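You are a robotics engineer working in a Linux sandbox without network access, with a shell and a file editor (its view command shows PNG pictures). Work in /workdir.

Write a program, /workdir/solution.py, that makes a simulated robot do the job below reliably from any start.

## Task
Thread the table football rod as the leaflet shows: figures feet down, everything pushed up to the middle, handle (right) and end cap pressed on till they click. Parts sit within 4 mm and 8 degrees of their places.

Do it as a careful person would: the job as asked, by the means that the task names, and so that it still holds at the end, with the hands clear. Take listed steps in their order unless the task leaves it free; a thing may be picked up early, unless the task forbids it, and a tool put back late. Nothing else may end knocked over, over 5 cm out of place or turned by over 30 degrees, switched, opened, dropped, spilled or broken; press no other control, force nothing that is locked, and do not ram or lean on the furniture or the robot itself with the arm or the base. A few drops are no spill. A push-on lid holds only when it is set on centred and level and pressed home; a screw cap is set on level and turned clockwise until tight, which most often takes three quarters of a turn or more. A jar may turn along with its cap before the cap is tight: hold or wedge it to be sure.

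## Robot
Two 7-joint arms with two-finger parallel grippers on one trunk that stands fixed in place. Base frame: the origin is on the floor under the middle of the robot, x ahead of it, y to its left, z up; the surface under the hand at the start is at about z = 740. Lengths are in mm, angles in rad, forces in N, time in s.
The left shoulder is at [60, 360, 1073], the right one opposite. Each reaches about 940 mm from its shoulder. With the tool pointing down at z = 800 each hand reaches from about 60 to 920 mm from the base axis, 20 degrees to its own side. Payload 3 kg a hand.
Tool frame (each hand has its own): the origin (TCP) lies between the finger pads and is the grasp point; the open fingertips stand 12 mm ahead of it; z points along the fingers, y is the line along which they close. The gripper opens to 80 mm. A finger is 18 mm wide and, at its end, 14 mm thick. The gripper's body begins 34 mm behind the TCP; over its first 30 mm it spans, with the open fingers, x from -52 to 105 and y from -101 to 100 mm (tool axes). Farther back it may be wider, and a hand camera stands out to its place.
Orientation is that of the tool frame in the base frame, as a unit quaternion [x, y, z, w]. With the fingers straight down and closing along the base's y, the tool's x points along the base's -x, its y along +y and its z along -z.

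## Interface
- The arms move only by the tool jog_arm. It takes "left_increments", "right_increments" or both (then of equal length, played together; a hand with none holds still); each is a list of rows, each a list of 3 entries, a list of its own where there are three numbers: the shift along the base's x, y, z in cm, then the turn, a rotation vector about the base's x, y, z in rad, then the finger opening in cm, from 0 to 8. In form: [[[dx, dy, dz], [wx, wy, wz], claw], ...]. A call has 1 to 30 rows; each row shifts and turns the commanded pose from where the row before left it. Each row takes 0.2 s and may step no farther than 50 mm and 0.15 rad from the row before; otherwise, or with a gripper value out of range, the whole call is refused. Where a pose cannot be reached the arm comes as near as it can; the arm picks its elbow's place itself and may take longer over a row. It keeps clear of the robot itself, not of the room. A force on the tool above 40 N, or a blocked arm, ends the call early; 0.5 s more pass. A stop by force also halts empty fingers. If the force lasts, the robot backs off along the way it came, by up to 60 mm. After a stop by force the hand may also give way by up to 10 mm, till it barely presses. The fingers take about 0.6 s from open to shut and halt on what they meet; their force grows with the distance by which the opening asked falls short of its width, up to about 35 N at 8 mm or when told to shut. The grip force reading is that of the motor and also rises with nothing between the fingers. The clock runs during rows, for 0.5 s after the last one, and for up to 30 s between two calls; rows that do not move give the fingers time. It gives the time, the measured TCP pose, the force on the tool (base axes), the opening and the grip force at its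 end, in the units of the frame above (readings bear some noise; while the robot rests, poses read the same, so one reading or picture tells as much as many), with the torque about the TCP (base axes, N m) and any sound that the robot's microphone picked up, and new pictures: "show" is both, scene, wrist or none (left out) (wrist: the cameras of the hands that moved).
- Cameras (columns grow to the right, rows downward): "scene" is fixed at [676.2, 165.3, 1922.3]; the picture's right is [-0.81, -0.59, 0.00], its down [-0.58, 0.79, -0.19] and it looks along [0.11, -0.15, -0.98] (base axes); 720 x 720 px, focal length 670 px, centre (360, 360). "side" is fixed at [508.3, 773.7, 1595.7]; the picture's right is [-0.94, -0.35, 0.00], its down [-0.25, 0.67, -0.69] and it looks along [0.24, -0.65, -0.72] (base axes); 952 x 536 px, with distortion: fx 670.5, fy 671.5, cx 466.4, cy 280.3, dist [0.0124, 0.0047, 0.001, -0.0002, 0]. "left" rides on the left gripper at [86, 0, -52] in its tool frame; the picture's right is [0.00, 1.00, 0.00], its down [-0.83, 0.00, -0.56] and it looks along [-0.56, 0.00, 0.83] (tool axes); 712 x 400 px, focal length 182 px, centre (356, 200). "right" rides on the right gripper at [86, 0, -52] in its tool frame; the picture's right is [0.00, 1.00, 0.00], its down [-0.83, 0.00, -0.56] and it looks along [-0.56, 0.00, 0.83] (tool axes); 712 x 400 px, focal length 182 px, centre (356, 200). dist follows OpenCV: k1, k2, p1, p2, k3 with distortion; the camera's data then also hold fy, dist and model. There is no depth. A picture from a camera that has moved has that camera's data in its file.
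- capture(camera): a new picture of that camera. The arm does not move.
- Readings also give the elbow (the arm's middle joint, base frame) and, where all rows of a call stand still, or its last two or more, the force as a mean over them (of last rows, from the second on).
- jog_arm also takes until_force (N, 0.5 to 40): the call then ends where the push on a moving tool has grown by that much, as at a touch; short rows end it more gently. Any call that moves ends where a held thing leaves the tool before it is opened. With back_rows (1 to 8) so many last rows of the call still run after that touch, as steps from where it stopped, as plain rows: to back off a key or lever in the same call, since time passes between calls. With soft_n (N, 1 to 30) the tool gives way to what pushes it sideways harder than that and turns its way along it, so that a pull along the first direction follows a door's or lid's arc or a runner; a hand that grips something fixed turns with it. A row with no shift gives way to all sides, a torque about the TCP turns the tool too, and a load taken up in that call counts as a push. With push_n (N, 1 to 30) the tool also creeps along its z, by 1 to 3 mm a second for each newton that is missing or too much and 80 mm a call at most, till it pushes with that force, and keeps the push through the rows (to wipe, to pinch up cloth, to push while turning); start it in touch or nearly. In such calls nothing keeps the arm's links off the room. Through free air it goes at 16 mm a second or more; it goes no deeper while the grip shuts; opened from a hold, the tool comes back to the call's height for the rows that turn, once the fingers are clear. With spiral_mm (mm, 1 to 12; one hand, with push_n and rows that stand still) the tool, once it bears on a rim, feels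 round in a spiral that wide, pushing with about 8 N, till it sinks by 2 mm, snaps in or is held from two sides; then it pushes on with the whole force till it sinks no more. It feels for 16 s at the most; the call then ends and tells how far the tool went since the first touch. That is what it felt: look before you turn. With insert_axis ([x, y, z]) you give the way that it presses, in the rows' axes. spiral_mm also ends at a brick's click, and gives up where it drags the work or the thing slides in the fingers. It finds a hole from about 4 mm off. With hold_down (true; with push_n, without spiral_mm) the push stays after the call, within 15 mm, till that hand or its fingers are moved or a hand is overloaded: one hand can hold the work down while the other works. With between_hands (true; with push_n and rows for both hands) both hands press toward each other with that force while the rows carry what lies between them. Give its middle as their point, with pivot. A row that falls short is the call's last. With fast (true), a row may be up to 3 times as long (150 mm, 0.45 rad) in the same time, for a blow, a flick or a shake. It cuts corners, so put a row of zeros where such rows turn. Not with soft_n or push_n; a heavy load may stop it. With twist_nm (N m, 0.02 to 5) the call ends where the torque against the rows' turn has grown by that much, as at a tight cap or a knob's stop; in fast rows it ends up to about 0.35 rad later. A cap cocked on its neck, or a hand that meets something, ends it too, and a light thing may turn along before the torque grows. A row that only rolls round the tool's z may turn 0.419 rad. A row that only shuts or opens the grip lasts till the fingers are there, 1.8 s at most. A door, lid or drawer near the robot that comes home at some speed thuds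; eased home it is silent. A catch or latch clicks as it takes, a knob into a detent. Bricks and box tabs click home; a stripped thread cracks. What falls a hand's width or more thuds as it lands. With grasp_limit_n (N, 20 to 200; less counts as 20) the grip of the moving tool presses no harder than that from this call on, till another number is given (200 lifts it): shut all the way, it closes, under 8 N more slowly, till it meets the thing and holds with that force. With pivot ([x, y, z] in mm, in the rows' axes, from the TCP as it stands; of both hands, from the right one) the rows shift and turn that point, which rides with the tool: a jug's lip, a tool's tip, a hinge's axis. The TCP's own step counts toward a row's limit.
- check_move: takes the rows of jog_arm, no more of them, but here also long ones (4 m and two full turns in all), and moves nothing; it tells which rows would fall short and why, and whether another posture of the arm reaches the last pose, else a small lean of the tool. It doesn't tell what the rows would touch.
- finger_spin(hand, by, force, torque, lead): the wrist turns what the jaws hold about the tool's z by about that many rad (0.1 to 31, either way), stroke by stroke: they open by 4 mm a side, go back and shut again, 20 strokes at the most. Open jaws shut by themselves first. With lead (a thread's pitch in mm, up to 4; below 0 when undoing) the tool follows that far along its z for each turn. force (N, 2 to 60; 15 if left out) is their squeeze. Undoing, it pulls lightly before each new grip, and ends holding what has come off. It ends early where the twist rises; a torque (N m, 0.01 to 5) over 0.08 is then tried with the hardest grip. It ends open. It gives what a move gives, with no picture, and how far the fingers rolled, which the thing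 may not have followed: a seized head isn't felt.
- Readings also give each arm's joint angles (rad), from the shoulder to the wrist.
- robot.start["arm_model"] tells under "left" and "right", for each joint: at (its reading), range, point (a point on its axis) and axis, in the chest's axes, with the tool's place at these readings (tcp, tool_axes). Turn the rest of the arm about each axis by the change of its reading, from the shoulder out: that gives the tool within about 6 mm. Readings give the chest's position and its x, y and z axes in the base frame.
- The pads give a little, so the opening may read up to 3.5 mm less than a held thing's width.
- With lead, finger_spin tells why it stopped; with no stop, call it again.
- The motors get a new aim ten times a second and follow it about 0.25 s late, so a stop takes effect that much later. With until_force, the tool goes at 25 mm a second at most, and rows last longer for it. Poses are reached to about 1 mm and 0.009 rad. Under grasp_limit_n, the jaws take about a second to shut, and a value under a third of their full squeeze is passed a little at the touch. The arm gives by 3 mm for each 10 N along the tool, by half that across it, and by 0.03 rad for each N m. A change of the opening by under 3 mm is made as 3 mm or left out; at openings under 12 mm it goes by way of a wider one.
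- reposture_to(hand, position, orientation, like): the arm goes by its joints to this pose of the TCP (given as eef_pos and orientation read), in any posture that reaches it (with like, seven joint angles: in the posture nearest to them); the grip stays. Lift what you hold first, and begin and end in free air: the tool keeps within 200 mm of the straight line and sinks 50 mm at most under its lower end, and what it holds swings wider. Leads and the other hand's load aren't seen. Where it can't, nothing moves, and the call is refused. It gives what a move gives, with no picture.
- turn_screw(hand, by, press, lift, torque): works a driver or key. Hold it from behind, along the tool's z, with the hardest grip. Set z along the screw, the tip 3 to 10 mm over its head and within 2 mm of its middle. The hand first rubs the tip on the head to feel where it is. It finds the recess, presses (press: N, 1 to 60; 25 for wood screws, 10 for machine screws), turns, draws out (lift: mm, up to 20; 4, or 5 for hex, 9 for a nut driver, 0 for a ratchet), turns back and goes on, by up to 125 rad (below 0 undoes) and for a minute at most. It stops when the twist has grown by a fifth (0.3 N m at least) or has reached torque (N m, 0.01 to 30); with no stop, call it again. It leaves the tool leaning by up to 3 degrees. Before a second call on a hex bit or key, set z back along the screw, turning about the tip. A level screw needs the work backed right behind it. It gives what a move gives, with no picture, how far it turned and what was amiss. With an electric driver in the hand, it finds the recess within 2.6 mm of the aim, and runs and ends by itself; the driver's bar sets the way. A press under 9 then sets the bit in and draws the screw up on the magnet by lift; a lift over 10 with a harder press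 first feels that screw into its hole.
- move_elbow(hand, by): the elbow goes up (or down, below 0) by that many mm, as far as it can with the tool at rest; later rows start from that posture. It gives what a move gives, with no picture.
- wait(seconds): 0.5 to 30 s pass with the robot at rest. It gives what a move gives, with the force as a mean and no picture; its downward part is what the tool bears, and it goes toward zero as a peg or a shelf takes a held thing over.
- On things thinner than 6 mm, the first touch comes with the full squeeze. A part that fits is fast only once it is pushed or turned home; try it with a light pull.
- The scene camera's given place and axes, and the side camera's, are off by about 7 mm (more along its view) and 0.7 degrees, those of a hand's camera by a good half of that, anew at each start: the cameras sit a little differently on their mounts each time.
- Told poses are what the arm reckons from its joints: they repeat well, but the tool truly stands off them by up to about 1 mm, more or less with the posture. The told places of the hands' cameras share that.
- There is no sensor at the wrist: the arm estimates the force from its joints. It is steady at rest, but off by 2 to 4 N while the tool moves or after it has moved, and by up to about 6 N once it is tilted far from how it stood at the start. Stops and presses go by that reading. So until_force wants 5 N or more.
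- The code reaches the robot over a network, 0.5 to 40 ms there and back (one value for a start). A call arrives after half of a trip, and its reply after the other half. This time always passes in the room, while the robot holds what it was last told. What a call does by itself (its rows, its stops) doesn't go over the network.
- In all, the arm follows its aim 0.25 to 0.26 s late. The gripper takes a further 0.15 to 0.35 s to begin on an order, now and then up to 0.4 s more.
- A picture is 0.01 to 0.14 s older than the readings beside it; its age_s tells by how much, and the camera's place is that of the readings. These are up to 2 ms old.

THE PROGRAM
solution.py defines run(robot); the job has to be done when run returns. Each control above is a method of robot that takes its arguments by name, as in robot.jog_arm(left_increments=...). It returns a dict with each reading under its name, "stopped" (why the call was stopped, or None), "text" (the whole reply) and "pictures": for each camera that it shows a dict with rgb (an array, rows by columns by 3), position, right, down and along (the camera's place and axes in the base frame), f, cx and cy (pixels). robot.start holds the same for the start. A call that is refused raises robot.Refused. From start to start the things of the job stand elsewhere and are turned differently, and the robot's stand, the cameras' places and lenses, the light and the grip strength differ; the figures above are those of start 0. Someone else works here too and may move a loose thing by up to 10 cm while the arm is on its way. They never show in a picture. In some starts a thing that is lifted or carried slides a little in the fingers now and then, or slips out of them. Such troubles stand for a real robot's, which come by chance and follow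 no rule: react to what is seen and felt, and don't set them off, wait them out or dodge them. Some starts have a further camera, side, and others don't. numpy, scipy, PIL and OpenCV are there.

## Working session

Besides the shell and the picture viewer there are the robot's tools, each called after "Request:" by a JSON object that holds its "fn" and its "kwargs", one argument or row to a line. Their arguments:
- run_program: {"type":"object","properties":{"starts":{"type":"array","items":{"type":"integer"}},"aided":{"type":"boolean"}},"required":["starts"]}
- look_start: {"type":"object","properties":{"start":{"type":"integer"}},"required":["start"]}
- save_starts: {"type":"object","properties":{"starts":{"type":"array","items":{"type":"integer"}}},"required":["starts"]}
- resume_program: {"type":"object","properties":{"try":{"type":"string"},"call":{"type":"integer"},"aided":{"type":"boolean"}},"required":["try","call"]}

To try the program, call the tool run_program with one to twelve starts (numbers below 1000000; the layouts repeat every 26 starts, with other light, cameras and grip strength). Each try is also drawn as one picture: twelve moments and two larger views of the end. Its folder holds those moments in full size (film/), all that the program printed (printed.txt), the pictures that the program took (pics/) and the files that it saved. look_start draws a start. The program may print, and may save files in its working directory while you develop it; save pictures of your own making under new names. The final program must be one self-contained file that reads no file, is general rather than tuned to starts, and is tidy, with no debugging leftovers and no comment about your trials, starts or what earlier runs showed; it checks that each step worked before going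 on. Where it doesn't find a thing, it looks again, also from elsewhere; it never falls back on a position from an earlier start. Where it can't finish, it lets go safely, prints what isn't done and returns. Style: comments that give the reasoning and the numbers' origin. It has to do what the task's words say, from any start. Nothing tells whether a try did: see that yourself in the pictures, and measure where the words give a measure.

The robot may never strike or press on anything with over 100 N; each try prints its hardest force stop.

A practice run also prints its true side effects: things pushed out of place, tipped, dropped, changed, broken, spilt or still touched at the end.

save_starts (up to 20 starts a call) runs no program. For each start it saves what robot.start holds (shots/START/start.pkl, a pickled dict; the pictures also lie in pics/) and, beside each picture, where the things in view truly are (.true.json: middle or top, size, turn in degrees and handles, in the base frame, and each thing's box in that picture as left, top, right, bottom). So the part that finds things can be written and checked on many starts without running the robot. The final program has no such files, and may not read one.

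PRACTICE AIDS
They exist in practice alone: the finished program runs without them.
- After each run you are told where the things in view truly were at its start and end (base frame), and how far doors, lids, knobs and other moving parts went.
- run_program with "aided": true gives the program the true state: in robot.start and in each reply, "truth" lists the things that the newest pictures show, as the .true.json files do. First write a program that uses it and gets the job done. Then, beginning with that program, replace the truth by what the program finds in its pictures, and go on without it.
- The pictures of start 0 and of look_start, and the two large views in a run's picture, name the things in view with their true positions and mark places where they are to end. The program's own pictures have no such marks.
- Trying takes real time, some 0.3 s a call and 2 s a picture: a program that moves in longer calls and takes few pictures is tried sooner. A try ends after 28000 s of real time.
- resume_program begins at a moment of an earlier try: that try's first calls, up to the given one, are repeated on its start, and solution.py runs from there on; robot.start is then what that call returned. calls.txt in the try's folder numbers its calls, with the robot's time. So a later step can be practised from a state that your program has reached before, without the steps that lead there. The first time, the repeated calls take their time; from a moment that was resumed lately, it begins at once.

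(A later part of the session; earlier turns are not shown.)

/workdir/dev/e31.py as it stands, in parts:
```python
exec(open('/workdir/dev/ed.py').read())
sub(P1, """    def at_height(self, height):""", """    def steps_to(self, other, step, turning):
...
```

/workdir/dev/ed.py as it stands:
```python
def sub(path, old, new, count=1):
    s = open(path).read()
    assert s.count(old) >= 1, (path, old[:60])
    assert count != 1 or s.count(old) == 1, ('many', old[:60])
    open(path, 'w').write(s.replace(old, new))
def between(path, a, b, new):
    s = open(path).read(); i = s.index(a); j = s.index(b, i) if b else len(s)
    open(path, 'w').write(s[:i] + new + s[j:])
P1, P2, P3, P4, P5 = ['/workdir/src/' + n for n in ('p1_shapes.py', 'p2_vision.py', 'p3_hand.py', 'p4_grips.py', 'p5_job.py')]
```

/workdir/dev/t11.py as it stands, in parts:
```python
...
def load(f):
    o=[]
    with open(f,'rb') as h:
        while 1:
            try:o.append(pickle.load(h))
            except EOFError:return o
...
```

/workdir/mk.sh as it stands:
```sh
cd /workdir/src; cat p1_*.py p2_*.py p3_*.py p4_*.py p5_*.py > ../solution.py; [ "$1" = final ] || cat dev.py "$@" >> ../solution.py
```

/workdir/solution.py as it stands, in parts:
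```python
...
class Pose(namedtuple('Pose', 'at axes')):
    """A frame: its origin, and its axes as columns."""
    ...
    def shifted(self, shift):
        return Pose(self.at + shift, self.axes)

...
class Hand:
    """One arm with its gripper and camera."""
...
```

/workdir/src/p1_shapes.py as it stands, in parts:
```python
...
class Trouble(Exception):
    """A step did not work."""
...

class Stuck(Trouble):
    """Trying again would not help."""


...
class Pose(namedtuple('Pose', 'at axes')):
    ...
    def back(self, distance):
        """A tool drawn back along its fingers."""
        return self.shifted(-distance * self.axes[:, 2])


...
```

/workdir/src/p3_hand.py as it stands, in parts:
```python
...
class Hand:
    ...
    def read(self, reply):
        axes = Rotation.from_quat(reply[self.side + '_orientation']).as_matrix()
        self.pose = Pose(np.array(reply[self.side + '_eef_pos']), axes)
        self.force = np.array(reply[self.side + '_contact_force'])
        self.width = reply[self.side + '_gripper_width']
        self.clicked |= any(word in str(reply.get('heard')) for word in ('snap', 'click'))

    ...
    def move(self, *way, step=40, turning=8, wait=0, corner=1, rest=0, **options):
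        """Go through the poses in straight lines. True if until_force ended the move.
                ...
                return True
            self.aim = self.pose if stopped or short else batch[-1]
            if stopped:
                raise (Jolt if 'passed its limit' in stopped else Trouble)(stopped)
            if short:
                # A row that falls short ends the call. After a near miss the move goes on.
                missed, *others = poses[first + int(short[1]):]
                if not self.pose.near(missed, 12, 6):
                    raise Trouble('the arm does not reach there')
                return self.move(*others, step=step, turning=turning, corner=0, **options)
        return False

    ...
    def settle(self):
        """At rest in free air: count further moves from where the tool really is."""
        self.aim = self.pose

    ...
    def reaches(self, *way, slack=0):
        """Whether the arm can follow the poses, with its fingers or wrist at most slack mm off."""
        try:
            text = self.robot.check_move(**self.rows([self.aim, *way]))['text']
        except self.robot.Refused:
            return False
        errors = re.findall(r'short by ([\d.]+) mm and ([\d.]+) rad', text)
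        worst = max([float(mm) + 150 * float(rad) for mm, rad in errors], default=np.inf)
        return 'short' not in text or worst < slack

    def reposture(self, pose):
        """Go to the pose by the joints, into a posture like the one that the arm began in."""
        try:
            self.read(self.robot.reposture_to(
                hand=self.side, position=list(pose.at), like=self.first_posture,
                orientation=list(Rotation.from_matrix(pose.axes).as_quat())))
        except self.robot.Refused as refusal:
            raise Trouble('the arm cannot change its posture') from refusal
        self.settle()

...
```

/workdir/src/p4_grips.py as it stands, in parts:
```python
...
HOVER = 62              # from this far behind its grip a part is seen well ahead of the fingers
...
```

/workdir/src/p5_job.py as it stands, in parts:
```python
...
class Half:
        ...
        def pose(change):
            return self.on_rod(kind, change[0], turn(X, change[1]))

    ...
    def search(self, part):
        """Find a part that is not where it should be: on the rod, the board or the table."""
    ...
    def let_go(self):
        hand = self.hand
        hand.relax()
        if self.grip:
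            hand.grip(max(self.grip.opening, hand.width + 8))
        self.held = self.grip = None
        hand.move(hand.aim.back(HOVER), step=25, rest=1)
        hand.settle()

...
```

Request:
{"fn": "run_program", "kwargs": {
  "starts": [400,401,402],
  "aided": true
}}

```text
start 400: the program ran to its end; ended at 1156 s after 950 calls; force stops 0; side effects: none; picture: runs/043_start400/film.png
truly, at the start (base frame, mm): football figure middle [723.0, 10.0, 800.0], turned -92.0 degrees; spacer tube middle [645.0, -32.0, 759.0], turned -92.0 degrees; football figure middle [720.0, -50.0, 800.0], turned -92.0 degrees; nylon washer middle [718.0, -105.0, 763.0], turned -92.0 degrees; buffer spring middle [640.0, -147.0, 758.0], turned -92.0 degrees; nylon washer middle [716.0, -152.0, 763.0], turned -92.0 degrees; rubber bumper middle [637.0, -215.0, 762.0], turned -92.0 degrees; rod bearing middle [635.0, -277.0, 765.0], turned -92.0 degrees; football figure middle [695.0, 214.0, 800.0], turned -103.0 degrees; spacer tube middle [631.0, 276.0, 759.0], turned -103.0 degrees; football figure middle [709.0, 273.0, 800.0], turned -103.0 degrees; nylon washer middle [722.0, 326.0, 763.0], turned -103.0 degrees; buffer spring middle [658.0, 388.0, 758.0], turned -103.0 degrees; nylon washer middle [732.0, 372.0, 763.0], turned -103.0 degrees; rubber bumper middle [674.0, 454.0, 762.0], turned -103.0 degrees; rod bearing middle [688.0, 514.0, 765.0], turned -103.0 degrees
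truly, at the end (base frame, mm): football figure middle [755.0, -35.0, 751.0], turned 178.0 degrees; spacer tube middle [820.0, -36.0, 854.0], turned -90.0 degrees; football figure middle [820.0, -105.0, 834.0], turned -90.0 degrees; nylon washer middle [694.0, -388.0, 762.0], turned -89.0 degrees; buffer spring middle [820.0, -137.0, 854.0], turned -90.0 degrees; nylon washer middle [820.0, -160.0, 854.0], turned -90.0 degrees; rubber bumper middle [821.0, -337.0, 755.0], turned -90.0 degrees; rod bearing middle [820.0, -178.0, 854.0], turned -90.0 degrees; football figure middle [820.0, 150.0, 834.0], turned -90.0 degrees; spacer tube middle [981.0, 499.0, 751.0], turned 82.0 degrees; football figure middle [820.0, 174.0, 834.0], turned -90.0 degrees; nylon washer middle [820.0, 189.0, 854.0], turned -90.0 degrees; buffer spring middle [820.0, 211.0, 854.0], turned -90.0 degrees; nylon washer middle [820.0, 234.0, 854.0], turned -90.0 degrees; rubber bumper middle [820.0, 247.0, 854.0], turned -90.0 degrees; rod bearing middle [821.0, 488.0, 758.0], turned -90.0 degrees
SKIP right figure the figure lies where the hand cannot take it
SKIP right washer the washer lies where the hand cannot take it
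SKIP right bumper the bumper lies where the hand cannot take it
SKIP left tube the tube is not to be found
SKIP left bearing the bearing lies where the hand cannot take it
Not done: not on the right half: figure, washer, bumper; not on the left half: tube, bearing.

start 401: the program ran to its end; ended at 1248 s after 1056 calls; force stops 0; side effects: none; picture: runs/043_start401/film.png
truly, at the start (base frame, mm): football figure middle [767.0, -17.0, 800.0], turned -104.0 degrees; spacer tube middle [682.0, -42.0, 759.0], turned -104.0 degrees; football figure middle [752.0, -75.0, 800.0], turned -104.0 degrees; nylon washer middle [738.0, -129.0, 763.0], turned -104.0 degrees; buffer spring middle [654.0, -153.0, 758.0], turned -104.0 degrees; nylon washer middle [727.0, -174.0, 763.0], turned -104.0 degrees; rubber bumper middle [637.0, -219.0, 762.0], turned -104.0 degrees; rod bearing middle [621.0, -279.0, 765.0], turned -104.0 degrees; football figure middle [705.0, 111.0, 800.0], turned -94.0 degrees; spacer tube middle [633.0, 161.0, 759.0], turned -94.0 degrees; football figure middle [709.0, 171.0, 800.0], turned -94.0 degrees; nylon washer middle [713.0, 225.0, 763.0], turned -94.0 degrees; buffer spring middle [640.0, 275.0, 758.0], turned -94.0 degrees; nylon washer middle [716.0, 272.0, 763.0], turned -94.0 degrees; rubber bumper middle [645.0, 343.0, 762.0], turned -94.0 degrees; rod bearing middle [649.0, 405.0, 765.0], turned -94.0 degrees
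truly, at the end (base frame, mm): football figure middle [820.0, 10.0, 834.0], turned -90.0 degrees; spacer tube middle [700.0, -62.0, 759.0], turned -92.0 degrees; football figure middle [820.0, -14.0, 834.0], turned -90.0 degrees; nylon washer middle [820.0, -29.0, 854.0], turned -90.0 degrees; buffer spring middle [820.0, -51.0, 854.0], turned -90.0 degrees; nylon washer middle [820.0, -74.0, 854.0], turned -90.0 degrees; rubber bumper middle [820.0, -87.0, 854.0], turned -90.0 degrees; rod bearing middle [953.0, -205.0, 758.0], turned -142.0 degrees; football figure middle [820.0, 150.0, 834.0], turned 90.0 degrees; spacer tube middle [820.0, 220.0, 854.0], turned -90.0 degrees; football figure middle [820.0, 290.0, 834.0], turned 90.0 degrees; nylon washer middle [820.0, 304.0, 854.0], turned -90.0 degrees; buffer spring middle [820.0, 327.0, 854.0], turned -90.0 degrees; nylon washer middle [820.0, 349.0, 854.0], turned -90.0 degrees; rubber bumper middle [820.0, 363.0, 854.0], turned -90.0 degrees; rod bearing middle [820.0, 389.0, 854.0], turned 90.0 degrees
SKIP right tube the tube lies where the hand cannot take it
SKIP right bearing the bearing is not to be found
Not done: not on the right half: tube, bearing.

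start 402: the program ran to its end; ended at 1119 s after 966 calls; force stops 0; side effects: rod right player on the floor; picture: runs/043_start402/film.png
truly, at the start (base frame, mm): football figure middle [713.0, 83.0, 800.0], turned -89.0 degrees; spacer tube middle [637.0, 37.0, 759.0], turned -89.0 degrees; football figure middle [713.0, 23.0, 800.0], turned -89.0 degrees; nylon washer middle [714.0, -32.0, 763.0], turned -89.0 degrees; buffer spring middle [638.0, -78.0, 758.0], turned -89.0 degrees; nylon washer middle [714.0, -79.0, 763.0], turned -89.0 degrees; rubber bumper middle [639.0, -146.0, 762.0], turned -89.0 degrees; rod bearing middle [639.0, -208.0, 765.0], turned -89.0 degrees; football figure middle [740.0, 228.0, 800.0], turned -81.0 degrees; spacer tube middle [657.0, 260.0, 759.0], turned -81.0 degrees; football figure middle [730.0, 287.0, 800.0], turned -81.0 degrees; nylon washer middle [721.0, 341.0, 763.0], turned -81.0 degrees; buffer spring middle [639.0, 374.0, 758.0], turned -81.0 degrees; nylon washer middle [714.0, 388.0, 763.0], turned -81.0 degrees; rubber bumper middle [628.0, 441.0, 762.0], turned -81.0 degrees; rod bearing middle [618.0, 502.0, 765.0], turned -81.0 degrees
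truly, at the end (base frame, mm): football figure middle [820.0, 10.0, 834.0], turned -90.0 degrees; spacer tube middle [820.0, -60.0, 854.0], turned -90.0 degrees; football figure middle [576.0, 13.0, 12.0], turned 65.0 degrees; nylon washer middle [820.0, -120.0, 854.0], turned -90.0 degrees; buffer spring middle [820.0, -142.0, 854.0], turned -90.0 degrees; nylon washer middle [820.0, -165.0, 854.0], turned -90.0 degrees; rubber bumper middle [820.0, -178.0, 855.0], turned -90.0 degrees; rod bearing middle [851.0, -342.0, 758.0], turned -91.0 degrees; football figure middle [818.0, 150.0, 835.0], turned -90.0 degrees; spacer tube middle [820.0, 220.0, 854.0], turned -90.0 degrees; football figure middle [820.0, 290.0, 834.0], turned -90.0 degrees; nylon washer middle [820.0, 304.0, 854.0], turned -90.0 degrees; buffer spring middle [820.0, 327.0, 854.0], turned -90.0 degrees; nylon washer middle [820.0, 349.0, 854.0], turned -90.0 degrees; rubber bumper middle [820.0, 363.0, 854.0], turned -90.0 degrees; rod bearing middle [820.0, 389.0, 854.0], turned -90.0 degrees
SKIP right figure the figure is not to be found
SKIP right bearing the bearing lies where the hand cannot take it
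SKIP left cap the cap would not go to its place
Not done: not on the right half: figure, bearing; left half: the arm does not reach there; not on the left half: cap.
```

```bash
cd /workdir; for s in 400 401 402; do echo == $s; grep -c DROP runs/043_start$s/notes.txt; grep -E "DROP|SKIP|TROUBLE|set_found" runs/043_start$s/notes.txt | sed 's/ \+/ /g' | cut -c1-125 | head -60; done
```

```text
== 400
9
[52 67] DROP figure row 2 [666.8, 11.0, 885.1]
[53 70] TROUBLE Trouble move the held thing left the tool
[71 86] r set_found figure [736.4 -56.1 753.3] x[ 98 -21 -3] z[-20 -97 12] lost
[71 86] TROUBLE Stuck plan the figure lies where the hand cannot take it
[71 86] SKIP figure Stuck('the figure lies where the hand cannot take it')
[125 173] DROP washer row 18 [740.2, -390.0, 813.7]
[126 178] TROUBLE Trouble move the held thing left the tool
[160 206] r set_found washer [ 693.2 -387.6 761.8] x[ 3 -88 47] z[-24 -46 -85] lost
[160 206] TROUBLE Stuck plan the washer lies where the hand cannot take it
[160 206] SKIP washer Stuck('the washer lies where the hand cannot take it')
[213 283] DROP bumper row 0 [820.2, -325.7, 860.6]
[214 284] TROUBLE Trouble move the held thing left the tool
[238 306] r set_found bumper [ 820.1 -337.4 754. ] x[ -2 100 0] z[ 0 0 100] lost
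[238 306] TROUBLE Stuck plan the bumper lies where the hand cannot take it
[238 306] SKIP bumper Stuck('the bumper lies where the hand cannot take it')
[272 348] DROP handle row 3 [682.5, -246.3, 819.5]
[273 350] TROUBLE Trouble move the held thing left the tool
[291 366] r set_found handle [ 639.1 -251. 761.9] x[ 0 -100 0] z[10 0 99] lost
[396 504] DROP figure row 9 [633.9, 357.5, 873.5]
[397 509] TROUBLE Trouble move the held thing left the tool
[415 524] l set_found figure [632.4 312.3 818.5] x[ 3 100 0] z[ 0 0 100] lost
[457 579] DROP tube row 4 [634.4, 232.1, 849.8]
[458 582] TROUBLE Trouble move the held thing left the tool
[476 598] l set_found tube [647.6 265.1 758.5] x[ 3 100 0] z[ 0 0 100] lost
[486 608] TROUBLE Trouble take the fingers met something over the tube
[502 622] l set_found tube [648.1 265.2 758.5] x[ 5 100 0] z[ 0 0 100] lost
[514 634] TROUBLE Trouble take the fingers met something over the tube
[528 650] l set_found tube [647.9 266.2 758. ] x[ 3 100 0] z[ 0 0 100] lost
[534 662] TROUBLE Trouble take the fingers met something over the tube
[548 676] l set_found tube [648.4 266.2 758. ] x[ 6 100 0] z[ 0 0 100] lost
[554 689] TROUBLE Trouble take the fingers met something over the tube
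[568 703] l set_found tube [648.5 265.9 758. ] x[ 5 100 0] z[ 0 0 100] lost
[587 738] TROUBLE Trouble move stopped in row 28 (left hand): the held thing left the tool; the commanded pose is now the
[678 804] TROUBLE Stuck search the tube is not to be found
[678 804] SKIP tube Stuck('the tube is not to be found')
[692 819] DROP figure row 18 [713.4, 550.3, 873.8]
[693 826] TROUBLE Trouble move the held thing left the tool
[711 842] l set_found figure [723.5 649.1 751.4] x[-79 60 10] z[61 79 9] lost
[830 1017] DROP bearing row 0 [819.7, 502.7, 855.3]
[831 1019] TROUBLE Trouble move the held thing left the tool
[851 1036] l set_found bearing [818.6 489. 756.5] x[ 1 100 0] z[ 0 0 100] lost
[851 1036] TROUBLE Stuck plan the bearing lies where the hand cannot take it
[851 1036] SKIP bearing Stuck('the bearing lies where the hand cannot take it')
[865 1053] DROP cap row 8 [739.5, 550.4, 777.4]
[866 1057] TROUBLE Trouble move the held thing left the tool
[884 1073] l set_found cap [706.2 594. 750.1] x[-86 -51 0] z[ 0 0 100] lost
== 401
9
[71 99] DROP tube row 4 [651.7, -9.4, 849.4]
[72 102] TROUBLE Trouble move the held thing left the tool
[90 118] r set_found tube [666.6 -46.8 758. ] x[ 5 100 0] z[ 0 0 100] lost
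[99 118] TROUBLE Stuck plan the tube lies where the hand cannot take it
[99 118] SKIP tube Stuck('the tube lies where the hand cannot take it')
[113 144] DROP figure row 15 [649.6, -360.5, 874.2]
[114 149] TROUBLE Trouble move the held thing left the tool
[132 164] r set_found figure [ 616.1 -468.5 750. ] x[ 0 0 -100] z[ 12 -99 0] lost
[178 233] TROUBLE Trouble take the fingers met something over the washer
[195 245] r set_found washer [ 686.6 -118.3 762.5] x[ 5 100 0] z[ 0 0 100] lost
[203 254] TROUBLE Trouble take the fingers met something over the washer
[217 267] r set_found washer [ 686.4 -118. 762.5] x[ 3 100 0] z[ 0 0 100] lost
[226 277] TROUBLE Trouble take the fingers met something over the washer
[240 290] r set_found washer [ 686.4 -118.4 762.5] x[ 6 100 0] z[ 0 0 100] lost
[248 299] TROUBLE Trouble take the fingers met something over the washer
[262 311] r set_found washer [ 686.3 -118.2 763. ] x[ 5 100 0] z[ 0 0 100] lost
[270 320] TROUBLE Trouble take the fingers met something over the washer
[284 333] r set_found washer [ 686.3 -118.1 763. ] x[ 4 100 0] z[ 0 0 100] lost
[314 372] DROP spring row 2 [645.1, -161.3, 795.5]
[315 375] TROUBLE Trouble move the held thing left the tool
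[333 389] r set_found spring [ 608.3 -159.9 756.5] x[ 5 100 0] z[ 0 0 100] lost
[363 427] DROP washer row 10 [645.4, -360.9, 789.6]
[364 431] TROUBLE Trouble move the held thing left the tool
[382 446] r set_found washer [ 647.2 -314.8 763.5] x[ 2 100 0] z[ 0 0 100] lost
[425 476] r set_found washer [ 685.9 -166.1 763.5] x[ 5 100 0] z[ 0 0 100] lost
[474 542] DROP bearing row 17 [819.2, -357.9, 855.7]
[475 547] TROUBLE Trouble move the held thing left the tool
[504 574] TROUBLE Stuck search the bearing is not to be found
[504 574] SKIP bearing Stuck('the bearing is not to be found')
[609 711] DROP figure row 18 [645.9, 521.7, 867.6]
[610 717] TROUBLE Trouble move the held thing left the tool
[628 733] l set_found figure [605. 596.1 752.6] x[-94 -34 7] z[-34 94 9] lost
[690 824] DROP figure row 24 [783.2, 534.1, 866.9]
[691 831] TROUBLE Trouble move the held thing left the tool
[709 846] l set_found figure [772.2 451.1 753.3] x[94 33 -3] z[ 33 -94 9] lost
[806 981] DROP bumper row 6 [644.6, 431.2, 801.3]
[807 984] TROUBLE Trouble move the held thing left the tool
[825 1002] l set_found bumper [644.1 371.5 761.5] x[ 0 100 0] z[ 0 0 100] lost
[835 1011] TROUBLE Trouble take the fingers met something over the bumper
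[849 1025] l set_found bumper [644. 371.5 761.5] x[ -2 100 0] z[ 0 0 100] lost
[857 1035] TROUBLE Trouble take the fingers met something over the bumper
[871 1048] l set_found bumper [644.2 371.6 761.5] x[ -2 100 0] z[ 0 0 100] lost
[913 1078] l set_found bumper [607. 342. 761.5] x[ -2 100 0] z[ 0 0 100] lost
[942 1116] DROP bearing row 7 [644.5, 523.1, 771.7]
[943 1119] TROUBLE Trouble move the held thing left the tool
[961 1135] l set_found bearing [649. 471.6 753.5] x[ 0 0 100] z[-74 -67 0] lost
== 402
11
[52 67] DROP figure row 21 [643.2, -391.7, 874.4]
[53 74] TROUBLE Trouble move the held thing left the tool
[71 89] r set_found figure [ 645.9 -380.6 811.5] x[-13 99 0] z[ 0 0 100] lost
[133 175] DROP figure row 19 [644.9, -391.1, 874.2]
[134 182] TROUBLE Trouble move the held thing left the tool
[163 208] TROUBLE Stuck search the figure is not to be found
[163 208] SKIP figure Stuck('the figure is not to be found')
[215 279] DROP washer row 4 [646.3, -103.9, 801.8]
[216 282] TROUBLE Trouble move the held thing left the tool
[234 297] r set_found washer [657.2 -76.6 763.6] x[ -2 100 3] z[ 0 -3 100] lost
[277 348] DROP bumper row 18 [764.8, -390.6, 837.2]
[278 353] TROUBLE Trouble move the held thing left the tool
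[296 372] r set_found bumper [ 787.3 -391.6 753.5] x[ 3 100 0] z[ 0 0 100] lost
[337 420] DROP bearing row 20 [819.8, -357.5, 856.2]
[338 425] TROUBLE Trouble move the held thing left the tool
[361 441] r set_found bearing [ 850.5 -342.5 757.5] x[ 0 100 0] z[ 0 0 100] lost
[361 441] TROUBLE Stuck plan the bearing lies where the hand cannot take it
[361 441] SKIP bearing Stuck('the bearing lies where the hand cannot take it')
[375 458] DROP handle row 15 [765.1, -390.7, 808.2]
[376 462] TROUBLE Trouble move the held thing left the tool
[398 482] r set_found handle [ 672.3 -386.1 752.5] x[ -3 -100 0] z[ 3 0 100] lost
[559 698] DROP washer row 3 [645.2, 332.4, 789.6]
[560 700] TROUBLE Trouble move the held thing left the tool
[578 716] l set_found washer [647.5 331.5 763. ] x[ -2 100 0] z[ 0 0 100] lost
[621 766] DROP spring row 8 [645.2, 520.6, 802.7]
[622 769] TROUBLE Trouble move the held thing left the tool
[640 784] l set_found spring [644.8 456.8 757. ] x[ 0 100 0] z[ 0 0 100] lost
[682 834] DROP washer row 17 [783.1, 531.3, 843.5]
[683 839] TROUBLE Trouble move the held thing left the tool
[703 855] l set_found washer [778.2 533.1 742. ] x[ 0 0 100] z[ 98 -20 0] lost
[782 949] DROP bearing row 0 [820.2, 504.4, 856.6]
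[783 951] TROUBLE Trouble move the held thing left the tool
[806 969] l set_found bearing [816.4 503.1 758.5] x[ 2 100 0] z[ 0 0 100] lost
[849 1019] DROP cap row 11 [782.7, 537.2, 843.1]
[850 1022] TROUBLE Trouble move the held thing left the tool
[861 1034] TROUBLE Trouble move the arm does not reach there
[863 1036] TROUBLE Trouble move the arm does not reach there
[867 1039] TROUBLE Trouble move the arm does not reach there
[871 1042] TROUBLE Trouble move the arm does not reach there
[875 1045] TROUBLE Trouble move the arm does not reach there
[877 1046] TROUBLE Trouble move the arm does not reach there
[881 1049] TROUBLE Trouble move the arm does not reach there
[883 1051] TROUBLE Trouble move the arm does not reach there
[885 1052] TROUBLE Trouble move the arm does not reach there
[887 1054] TROUBLE Trouble move the arm does not reach there
[892 1058] TROUBLE Trouble move the arm does not reach there
[894 1059] TROUBLE Trouble move the arm does not reach there
[896 1060] TROUBLE Trouble move the arm does not reach there
[898 1062] TROUBLE Trouble move the arm does not reach there
[900 1064] TROUBLE Trouble move the arm does not reach there
[902 1065] TROUBLE Trouble move the arm does not reach there
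[905 1068] TROUBLE Trouble move the arm does not reach there
[907 1069] TROUBLE Trouble move the arm does not reach there
[909 1070] TROUBLE Trouble move the arm does not reach there
[912 1073] TROUBLE Trouble move the arm does not reach there
[914 1074] TROUBLE Trouble move the arm does not reach there
[916 1076] TROUBLE Trouble move the arm does not reach there
[918 1077] TROUBLE Trouble move the arm does not reach there
[920 1078] TROUBLE Trouble move the arm does not reach there
[922 1080] TROUBLE Trouble move the arm does not reach there
```

```bash
cd /workdir; diff <(sed -n '/def take(self/,/def close/p' old/src_042/p5_job.py) <(sed -n '/def take(self/,/def close/p' src/p5_job.py); show(){ awk -v a=$2 -v b=$3 '{n=substr($1,2)+0} n>=a && n<=b' runs/043_start$1/notes.txt | sed 's/ \+/ /g' | cut -c1-170; }; show 400 455 490; echo; show 402 845 868; echo; show 401 170 205 | grep -v pic
```

```text
12d11
<         self.note('locate', part, part.pose.local(pose.at), degrees_between(pose.axes, part.pose.axes), view.outline(kind.shape, pose))
18,19c17,18
<         tool = change.times(grip.tool)
<         grip = grip._replace(tool=tool.at_height(max(tool.at[2], grip.tool.at[2])), part=change.times(grip.part))
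---
>         tool = change.times(grip.tool).at_height(grip.tool.at[2])
>         grip = grip._replace(tool=tool, part=change.times(grip.part))
[457 579] DROP tube row 4 [634.4, 232.1, 849.8]
[458 582] !! carry thread the held thing left the tool None
[458 582] TROUBLE Trouble move the held thing left the tool
[458 582] l break_off tube held
[461 586] l search tube lost
[464 590] pic 62 survey_board
[464 590] l survey_board rod [819.6 80.4 853.7] 0.00 board [641.1 369.1] 2.81
[468 592] pic 63 look_down_on
[468 592] TRUTH [([649.0, 265.0, 759.0], -93.0, 158)]
[472 595] pic 64 look_down_on
[472 595] TRUTH [([649.0, 265.0, 759.0], -93.0, 158)]
[476 598] pic 65 look_down_on
[476 598] TRUTH [([649.0, 265.0, 759.0], -93.0, 158)]
[476 598] l set_found tube [647.6 265.1 758.5] x[ 3 100 0] z[ 0 0 100] lost
[476 598] l bring tube loose
[483 604] pic 66 take
[486 608] TROUBLE Trouble take the fingers met something over the tube
[486 608] l break_off tube loose
[488 610] l search tube lost

[849 1019] DROP cap row 11 [782.7, 537.2, 843.1]
[850 1022] !! carry thread the held thing left the tool None
[850 1022] TROUBLE Trouble move the held thing left the tool
[850 1022] l break_off cap held
[853 1026] l search cap lost
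[856 1030] pic 108 survey_board
[856 1030] l survey_board rod [820.1 79.9 855.4] 0.00 board [644.7 367.5] -1.38
[859 1033] SHORT travel can: row 7 (row 7: the arm is stretched; short by 9.0 mm and 0.0 rad)
[860 1034] SHORT move can: row 1 (row 1: the arm is stretched; short by 8.0 mm and 0.0 rad)
[861 1034] SHORT move can: row 1 (row 1: the arm is stretched; short by 23.0 mm and 0.0 rad)
[861 1034] TROUBLE Trouble move the arm does not reach there
[861 1034] l break_off cap lost
[863 1036] SHORT let_go can: row 2 (row 2: the arm is stretched; short by 21.0 mm and 0.0 rad)
[863 1036] TROUBLE Trouble move the arm does not reach there
[863 1036] l break_off cap lost
[865 1037] SHORT let_go can: row 1 (row 1: the arm is stretched; short by 9.0 mm and 0.0 rad)
[866 1038] SHORT move can: row 1 (row 1: the arm is stretched; short by 7.0 mm and 0.0 rad)
[867 1039] SHORT move can: row 1 (row 1: the arm is stretched; short by 18.0 mm and 0.0 rad)
[867 1039] TROUBLE Trouble move the arm does not reach there
[867 1039] l break_off cap lost

[178 233] TROUBLE Trouble take the fingers met something over the washer
[178 233] r break_off washer cradle
[180 235] r search washer lost
[183 239] r survey_board rod [819.6 80.3 854.7] 0.00 board [ 645.8 -153.1] -2.56
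[187 242] TRUTH [([687.0, -118.0, 763.0], -92.0, 0), ([685.0, -165.0, 763.0], -92.0, 0)]
[191 244] TRUTH [([687.0, -118.0, 763.0], -92.0, 0), ([685.0, -165.0, 763.0], -92.0, 0)]
[195 245] TRUTH [([687.0, -118.0, 763.0], -92.0, 0), ([685.0, -165.0, 763.0], -92.0, 0)]
[195 245] r set_found washer [ 686.6 -118.3 762.5] x[ 5 100 0] z[ 0 0 100] lost
[195 245] r bring washer cradle
[203 254] TROUBLE Trouble take the fingers met something over the washer
[203 254] r break_off washer cradle
[205 256] r search washer lost
```

```bash
cd /workdir; sed -n '849,866p' runs/043_start402/calls.txt | cut -c1-400; echo; sed -n '478,490p' runs/043_start400/calls.txt | cut -c1-300; ls runs/043_start400 runs/043_start400/pics | head -30
```

```text
849 1019.1 s check_move
850 1022.4 s jog_arm
851 1023.5 s jog_arm
852 1025.0 s jog_arm
853 1026.4 s jog_arm
854 1026.4 s check_move
855 1030.1 s jog_arm
856 1030.1 s capture
857 1030.4 s check_move
858 1030.5 s check_move
859 1032.7 s jog_arm
860 1033.5 s jog_arm
861 1034.2 s jog_arm
862 1035.0 s jog_arm
863 1035.9 s jog_arm
864 1036.6 s jog_arm
865 1037.3 s jog_arm
866 1038.0 s jog_arm

478 600.1 s check_move
479 600.1 s check_move
480 600.1 s check_move
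481 600.2 s check_move
482 603.5 s jog_arm
483 603.5 s capture
484 604.6 s jog_arm
485 607.0 s jog_arm
486 608.2 s jog_arm
487 608.9 s jog_arm
488 610.2 s jog_arm
489 610.3 s check_move
490 613.9 s jog_arm
runs/043_start400:
calls.txt
film
film.png
log.pkl
notes.txt
pics
printed.txt
solution.py

runs/043_start400/pics:
000_left.json
000_left.png
000_right.json
000_right.png
000_scene.json
000_scene.png
000_side.json
000_side.png
006_right.json
006_right.png
009_right.json
009_right.png
012_right.json
012_right.png
023_right.json
023_right.png
057_right.json
057_right.png
071_right.json
```

```bash
cd /workdir; cat > src/x_chk.py <<'EOF'
def run(robot):
    p = np.array(robot.start['left_eef_pos']); print(p)
    def chk(rows):
        print(rows, '->', robot.check_move(left_increments=[[list(r), [0, 0, 0], 8] for r in rows])['text'][:420])
    chk([(15, 25, 0), (0, 0, -8)])
    chk([(20, 28, 0), (0, 0, -8)])
    chk([(25, 30, 0), (0, 0, -8)])
    chk([(30, 35, 0), (0, 0, -8)])
    chk([(2.5, 3, 0)] * 10 + [(0, 0, -4)] * 2)
EOF
cd src; cat p1_*.py x_chk.py > ../solution.py
```

```text
(no output)
```

Request:
{"fn": "resume_program", "kwargs": {
  "try": "043_start400",
  "call": 5
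}}

```text
start 400: the program ran to its end; ended at 5 s after 5 calls; force stops 0; side effects: none; picture: runs/044_start400/film.png
truly, at the start (base frame, mm): football figure middle [723.0, 10.0, 800.0], turned -92.0 degrees; spacer tube middle [645.0, -32.0, 759.0], turned -92.0 degrees; football figure middle [720.0, -50.0, 800.0], turned -92.0 degrees; nylon washer middle [718.0, -105.0, 763.0], turned -92.0 degrees; buffer spring middle [640.0, -147.0, 758.0], turned -92.0 degrees; nylon washer middle [716.0, -152.0, 763.0], turned -92.0 degrees; rubber bumper middle [637.0, -215.0, 762.0], turned -92.0 degrees; rod bearing middle [635.0, -277.0, 765.0], turned -92.0 degrees; football figure middle [695.0, 214.0, 800.0], turned -103.0 degrees; spacer tube middle [631.0, 276.0, 759.0], turned -103.0 degrees; football figure middle [709.0, 273.0, 800.0], turned -103.0 degrees; nylon washer middle [722.0, 326.0, 763.0], turned -103.0 degrees; buffer spring middle [658.0, 388.0, 758.0], turned -103.0 degrees; nylon washer middle [732.0, 372.0, 763.0], turned -103.0 degrees; rubber bumper middle [674.0, 454.0, 762.0], turned -103.0 degrees; rod bearing middle [688.0, 514.0, 765.0], turned -103.0 degrees
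truly, at the end (base frame, mm): football figure middle [723.0, 10.0, 800.0], turned -92.0 degrees; spacer tube middle [645.0, -32.0, 759.0], turned -92.0 degrees; football figure middle [720.0, -50.0, 800.0], turned -92.0 degrees; nylon washer middle [718.0, -105.0, 763.0], turned -92.0 degrees; buffer spring middle [640.0, -147.0, 758.0], turned -92.0 degrees; nylon washer middle [716.0, -152.0, 763.0], turned -92.0 degrees; rubber bumper middle [637.0, -215.0, 762.0], turned -92.0 degrees; rod bearing middle [635.0, -277.0, 765.0], turned -92.0 degrees; football figure middle [695.0, 214.0, 800.0], turned -103.0 degrees; spacer tube middle [631.0, 276.0, 759.0], turned -103.0 degrees; football figure middle [709.0, 273.0, 800.0], turned -103.0 degrees; nylon washer middle [722.0, 326.0, 763.0], turned -103.0 degrees; buffer spring middle [658.0, 388.0, 758.0], turned -103.0 degrees; nylon washer middle [732.0, 372.0, 763.0], turned -103.0 degrees; rubber bumper middle [674.0, 454.0, 762.0], turned -103.0 degrees; rod bearing middle [688.0, 514.0, 765.0], turned -103.0 degrees
[ 449.8  419.9 1050.1]
[(15, 25, 0), (0, 0, -8)] -> every row is in reach
[(20, 28, 0), (0, 0, -8)] -> every row is in reach
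[(25, 30, 0), (0, 0, -8)] -> every row is in reach
[(30, 35, 0), (0, 0, -8)] -> left hand would fall short: row 1, 2 (row 1: the arm is stretched; short by 20.0 mm and 0.0 rad; no clear posture reaches the last pose from here; it does with the tool turned by [0.367, -0.367, 0.0] rad about the base axes)
[(2.5, 3, 0), (2.5, 3, 0), (2.5, 3, 0), (2.5, 3, 0), (2.5, 3, 0), (2.5, 3, 0), (2.5, 3, 0), (2.5, 3, 0), (2.5, 3, 0), (2.5, 3, 0), (0, 0, -4), (0, 0, -4)] -> every row is in reach
```

```bash
cd /workdir; cat > src/x_chk.py <<'EOF'
def run(robot):
    p = np.array(robot.start['left_eef_pos']); print(p)
    def chk(rows):
        print(rows, '->', robot.check_move(left_increments=[[list(r), [0, 0, 0], 8] for r in rows])['text'][:130])
    for k in (28, 29, 30, 31, 32, 35, 40, 50):
        chk([(k, k + 5, 0), (-20, -20, -8)])
    chk([(29, 34, 0), (10, 10, 0), (-20, -20, -8)])
EOF
cd src; cat p1_*.py x_chk.py > ../solution.py
```

```text
(no output)
```

Request:
{"fn": "resume_program", "kwargs": {
  "try": "043_start400",
  "call": 5
}}

```text
start 400: the program ran to its end; ended at 5 s after 9 calls; force stops 0; side effects: none; picture: runs/045_start400/film.png
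truly, at the start (base frame, mm): football figure middle [723.0, 10.0, 800.0], turned -92.0 degrees; spacer tube middle [645.0, -32.0, 759.0], turned -92.0 degrees; football figure middle [720.0, -50.0, 800.0], turned -92.0 degrees; nylon washer middle [718.0, -105.0, 763.0], turned -92.0 degrees; buffer spring middle [640.0, -147.0, 758.0], turned -92.0 degrees; nylon washer middle [716.0, -152.0, 763.0], turned -92.0 degrees; rubber bumper middle [637.0, -215.0, 762.0], turned -92.0 degrees; rod bearing middle [635.0, -277.0, 765.0], turned -92.0 degrees; football figure middle [695.0, 214.0, 800.0], turned -103.0 degrees; spacer tube middle [631.0, 276.0, 759.0], turned -103.0 degrees; football figure middle [709.0, 273.0, 800.0], turned -103.0 degrees; nylon washer middle [722.0, 326.0, 763.0], turned -103.0 degrees; buffer spring middle [658.0, 388.0, 758.0], turned -103.0 degrees; nylon washer middle [732.0, 372.0, 763.0], turned -103.0 degrees; rubber bumper middle [674.0, 454.0, 762.0], turned -103.0 degrees; rod bearing middle [688.0, 514.0, 765.0], turned -103.0 degrees
truly, at the end (base frame, mm): football figure middle [723.0, 10.0, 800.0], turned -92.0 degrees; spacer tube middle [645.0, -32.0, 759.0], turned -92.0 degrees; football figure middle [720.0, -50.0, 800.0], turned -92.0 degrees; nylon washer middle [718.0, -105.0, 763.0], turned -92.0 degrees; buffer spring middle [640.0, -147.0, 758.0], turned -92.0 degrees; nylon washer middle [716.0, -152.0, 763.0], turned -92.0 degrees; rubber bumper middle [637.0, -215.0, 762.0], turned -92.0 degrees; rod bearing middle [635.0, -277.0, 765.0], turned -92.0 degrees; football figure middle [695.0, 214.0, 800.0], turned -103.0 degrees; spacer tube middle [631.0, 276.0, 759.0], turned -103.0 degrees;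 football figure middle [709.0, 273.0, 800.0], turned -103.0 degrees; nylon washer middle [722.0, 326.0, 763.0], turned -103.0 degrees; buffer spring middle [658.0, 388.0, 758.0], turned -103.0 degrees; nylon washer middle [732.0, 372.0, 763.0], turned -103.0 degrees; rubber bumper middle [674.0, 454.0, 762.0], turned -103.0 degrees; rod bearing middle [688.0, 514.0, 765.0], turned -103.0 degrees
[ 449.8  419.9 1050.1]
[(28, 33, 0), (-20, -20, -8)] -> every row is in reach
[(29, 34, 0), (-20, -20, -8)] -> left hand would fall short: row 1 (row 1: the arm is stretched; short by 5.0 mm and 0.0 rad; another posture of the arm reaches th
[(30, 35, 0), (-20, -20, -8)] -> left hand would fall short: row 1 (row 1: the arm is stretched; short by 20.0 mm and 0.0 rad; another posture of the arm reaches t
[(31, 36, 0), (-20, -20, -8)] -> left hand would fall short: row 1 (row 1: the arm is stretched; short by 34.0 mm and 0.0 rad; another posture of the arm reaches t
[(32, 37, 0), (-20, -20, -8)] -> left hand would fall short: row 1 (row 1: the arm is stretched; short by 48.0 mm and 0.0 rad; another posture of the arm reaches t
[(35, 40, 0), (-20, -20, -8)] -> left hand would fall short: row 1, 2 (row 1: the arm is stretched; short by 92.0 mm and 0.0 rad; another posture of the arm reache
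[(40, 45, 0), (-20, -20, -8)] -> left hand would fall short: row 1, 2 (row 1: the arm is stretched; short by 164.0 mm and 0.0 rad; another posture of the arm reach
[(50, 55, 0), (-20, -20, -8)] -> left hand would fall short: row 1, 2 (row 1: the arm is stretched; short by 307.0 mm and 0.0 rad; no clear posture reaches the las
[(29, 34, 0), (10, 10, 0), (-20, -20, -8)] -> left hand would fall short: row 1, 2, 3 (row 1: the arm is stretched; short by 5.0 mm and 0.0 rad; another posture of the arm reac
```

```bash
cd /workdir; python3 - <<'EOF'
exec(open('dev/ed.py').read())
sub(P1,'''class Stuck(Trouble):''','''class Short(Trouble):
    """The arm does not reach a pose."""


class Stuck(Trouble):''')
sub(P3,"raise Trouble('the arm does not reach there')","raise Short('the arm does not reach there')")
between(P3,"        errors = re.findall(","    def reposture(",'''        short = re.search(r'\\(row (\\d+):.*?short by ([\\d.]+) mm and ([\\d.]+) rad', text)
        if not short or float(short[2]) + 150 * float(short[3]) >= slack:
            return 'short' not in text
        # The reply measures only the first row that falls short, so ask again without that pose.
        others = [pose for row, pose in enumerate(way, 1) if row != int(short[1])]
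        return not others or self.reaches(*others, slack=slack)

''')
sub(P5,"""        hand.move(hand.aim.back(HOVER), step=25, rest=1)
        hand.settle()""","""        with suppress(Short):   # a stretched arm backs off as far as it can
            hand.move(hand.aim.back(HOVER), step=25, rest=1)
        hand.settle()""")
EOF
grep -h SHORT runs/036_*/notes.txt | sed 's/^\[[0-9 ]*\] *//' | cut -c1-110 | sort | uniq -c | sort -rn | head -20
python3 - <<'EOF'
import pickle,cv2,numpy as np
L=[]
with open('/workdir/runs/043_start400/log.pkl','rb') as f:
    while True:
        try: L.append(pickle.load(f))
        except EOFError: break
ims=[]
for k in (63,66):
    d=L[k]; print(k,d['tag'],d['p'].round(1),d['R'].round(2).tolist(),d['w'])
    ims.append(cv2.resize(d['pic']['rgb'][:,130:590,::-1],None,fx=1.4,fy=1.4))
for k,d in enumerate(L):
    if 66<=k<90 and d['tag']=='take': print(k,d['p'].round(1),d['R'][:,0].round(2),d['R'][:,2].round(2),d['w'])
print([(x['name'],x['centre']) for x in L[66]['truth'] if x['centre'][1]>150])
cv2.imwrite('/workdir/v/t400.png',np.hstack(ims))
EOF
```

```text
63 look_down_on [690.4 268.2 860.2] [[-1.0, 0.01, -0.0], [0.01, 1.0, 0.0], [0.0, 0.0, -1.0]] 80.0
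66 take [652.9 210.6 827.4] [[-0.28, 0.95, -0.13], [0.88, 0.31, 0.36], [0.38, -0.01, -0.93]] 45.0
66 [652.9 210.6 827.4] [-0.28  0.88  0.38] [-0.13  0.36 -0.93] 45.0
71 [651.8 214.  828.4] [ 0.28 -0.91 -0.31] [-0.08  0.3  -0.95] 45.0
76 [653.  211.8 827.3] [-0.29  0.88  0.37] [-0.12  0.36 -0.93] 45.0
81 [651.4 215.7 828.4] [ 0.27 -0.91 -0.31] [-0.09  0.3  -0.95] 45.0
86 [656.4 200.  824.7] [-0.25  0.81  0.53] [-0.15  0.5  -0.85] 45.0
[('football figure', [819.0, 293.0, 835.0]), ('spacer tube', [649.0, 265.0, 759.0]), ('football figure', [678.0, 278.0, 800.0]), ('nylon washer', [681.0, 333.0, 764.0]), ('buffer spring', [607.0, 382.0, 758.0]), ('nylon washer', [684.0, 379.0, 764.0]), ('rubber bumper', [611.0, 450.0, 763.0]), ('rod bearing', [614.0, 511.0, 766.0])]
```

View /workdir/v/t400.png

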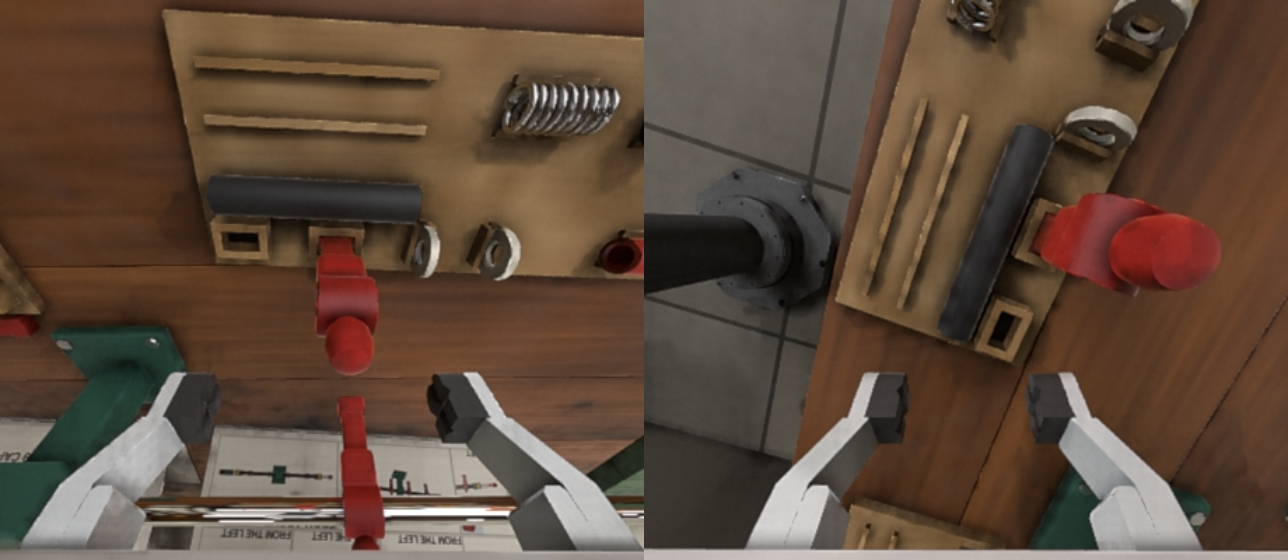

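```bash
cd /workdir; sh mk.sh final; python3 - <<'EOF'
import solution as S, numpy as np
class R:
    Refused=RuntimeError
    def __init__(s,texts): s.t=list(texts); s.n=[]
    def check_move(s,**k): s.n.append(len(k['left_increments'])); return {'text':s.t.pop(0)}
def T(texts,n,slack):
    h=S.Hand.__new__(S.Hand); h.robot=R(texts); h.side='left'; h.opening=80; h.aim=S.Pose(np.zeros(3),np.eye(3))
    r=h.reaches(*[h.aim.shifted(i*S.X) for i in range(1,n+1)],slack=slack); print(r,h.robot.n)
ok='every row is in reach'
f=lambda rows,r,mm:f'left hand would fall short: row {rows} (row {r}: the arm is stretched; short by {mm} mm and 0.0 rad; another posture of the arm reaches the'
T([ok],3,0);T([ok],3,10);T([f('1',1,5.0)],3,0);T([f('1',1,5.0),ok],3,10);T([f('1, 2',1,5.0),f('1',1,23.0)],3,10);T([f('1',1,5.0)],1,10);T(['left hand would fall short: row 1 (row 1: it would hit itself)'],2,10)
EOF
sed -n '/def reaches/,/def reposture/p' solution.py; md5sum solution.py; cp solution.py old/final_046.py
```

```text
True [3]
True [3]
False [3]
True [3, 2]
False [3, 2]
True [1]
False [2]
    def reaches(self, *way, slack=0):
        """Whether the arm can follow the poses, with its fingers or wrist at most slack mm off."""
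        try:
            text = self.robot.check_move(**self.rows([self.aim, *way]))['text']
        except self.robot.Refused:
            return False
        short = re.search(r'\(row (\d+):.*?short by ([\d.]+) mm and ([\d.]+) rad', text)
        if not short or float(short[2]) + 150 * float(short[3]) >= slack:
            return 'short' not in text
        # The reply measures only the first row that falls short, so ask again without that pose.
        others = [pose for row, pose in enumerate(way, 1) if row != int(short[1])]
        return not others or self.reaches(*others, slack=slack)

    def reposture(self, pose):
f1304e624f58c6c543761008596ebf82  solution.py
```

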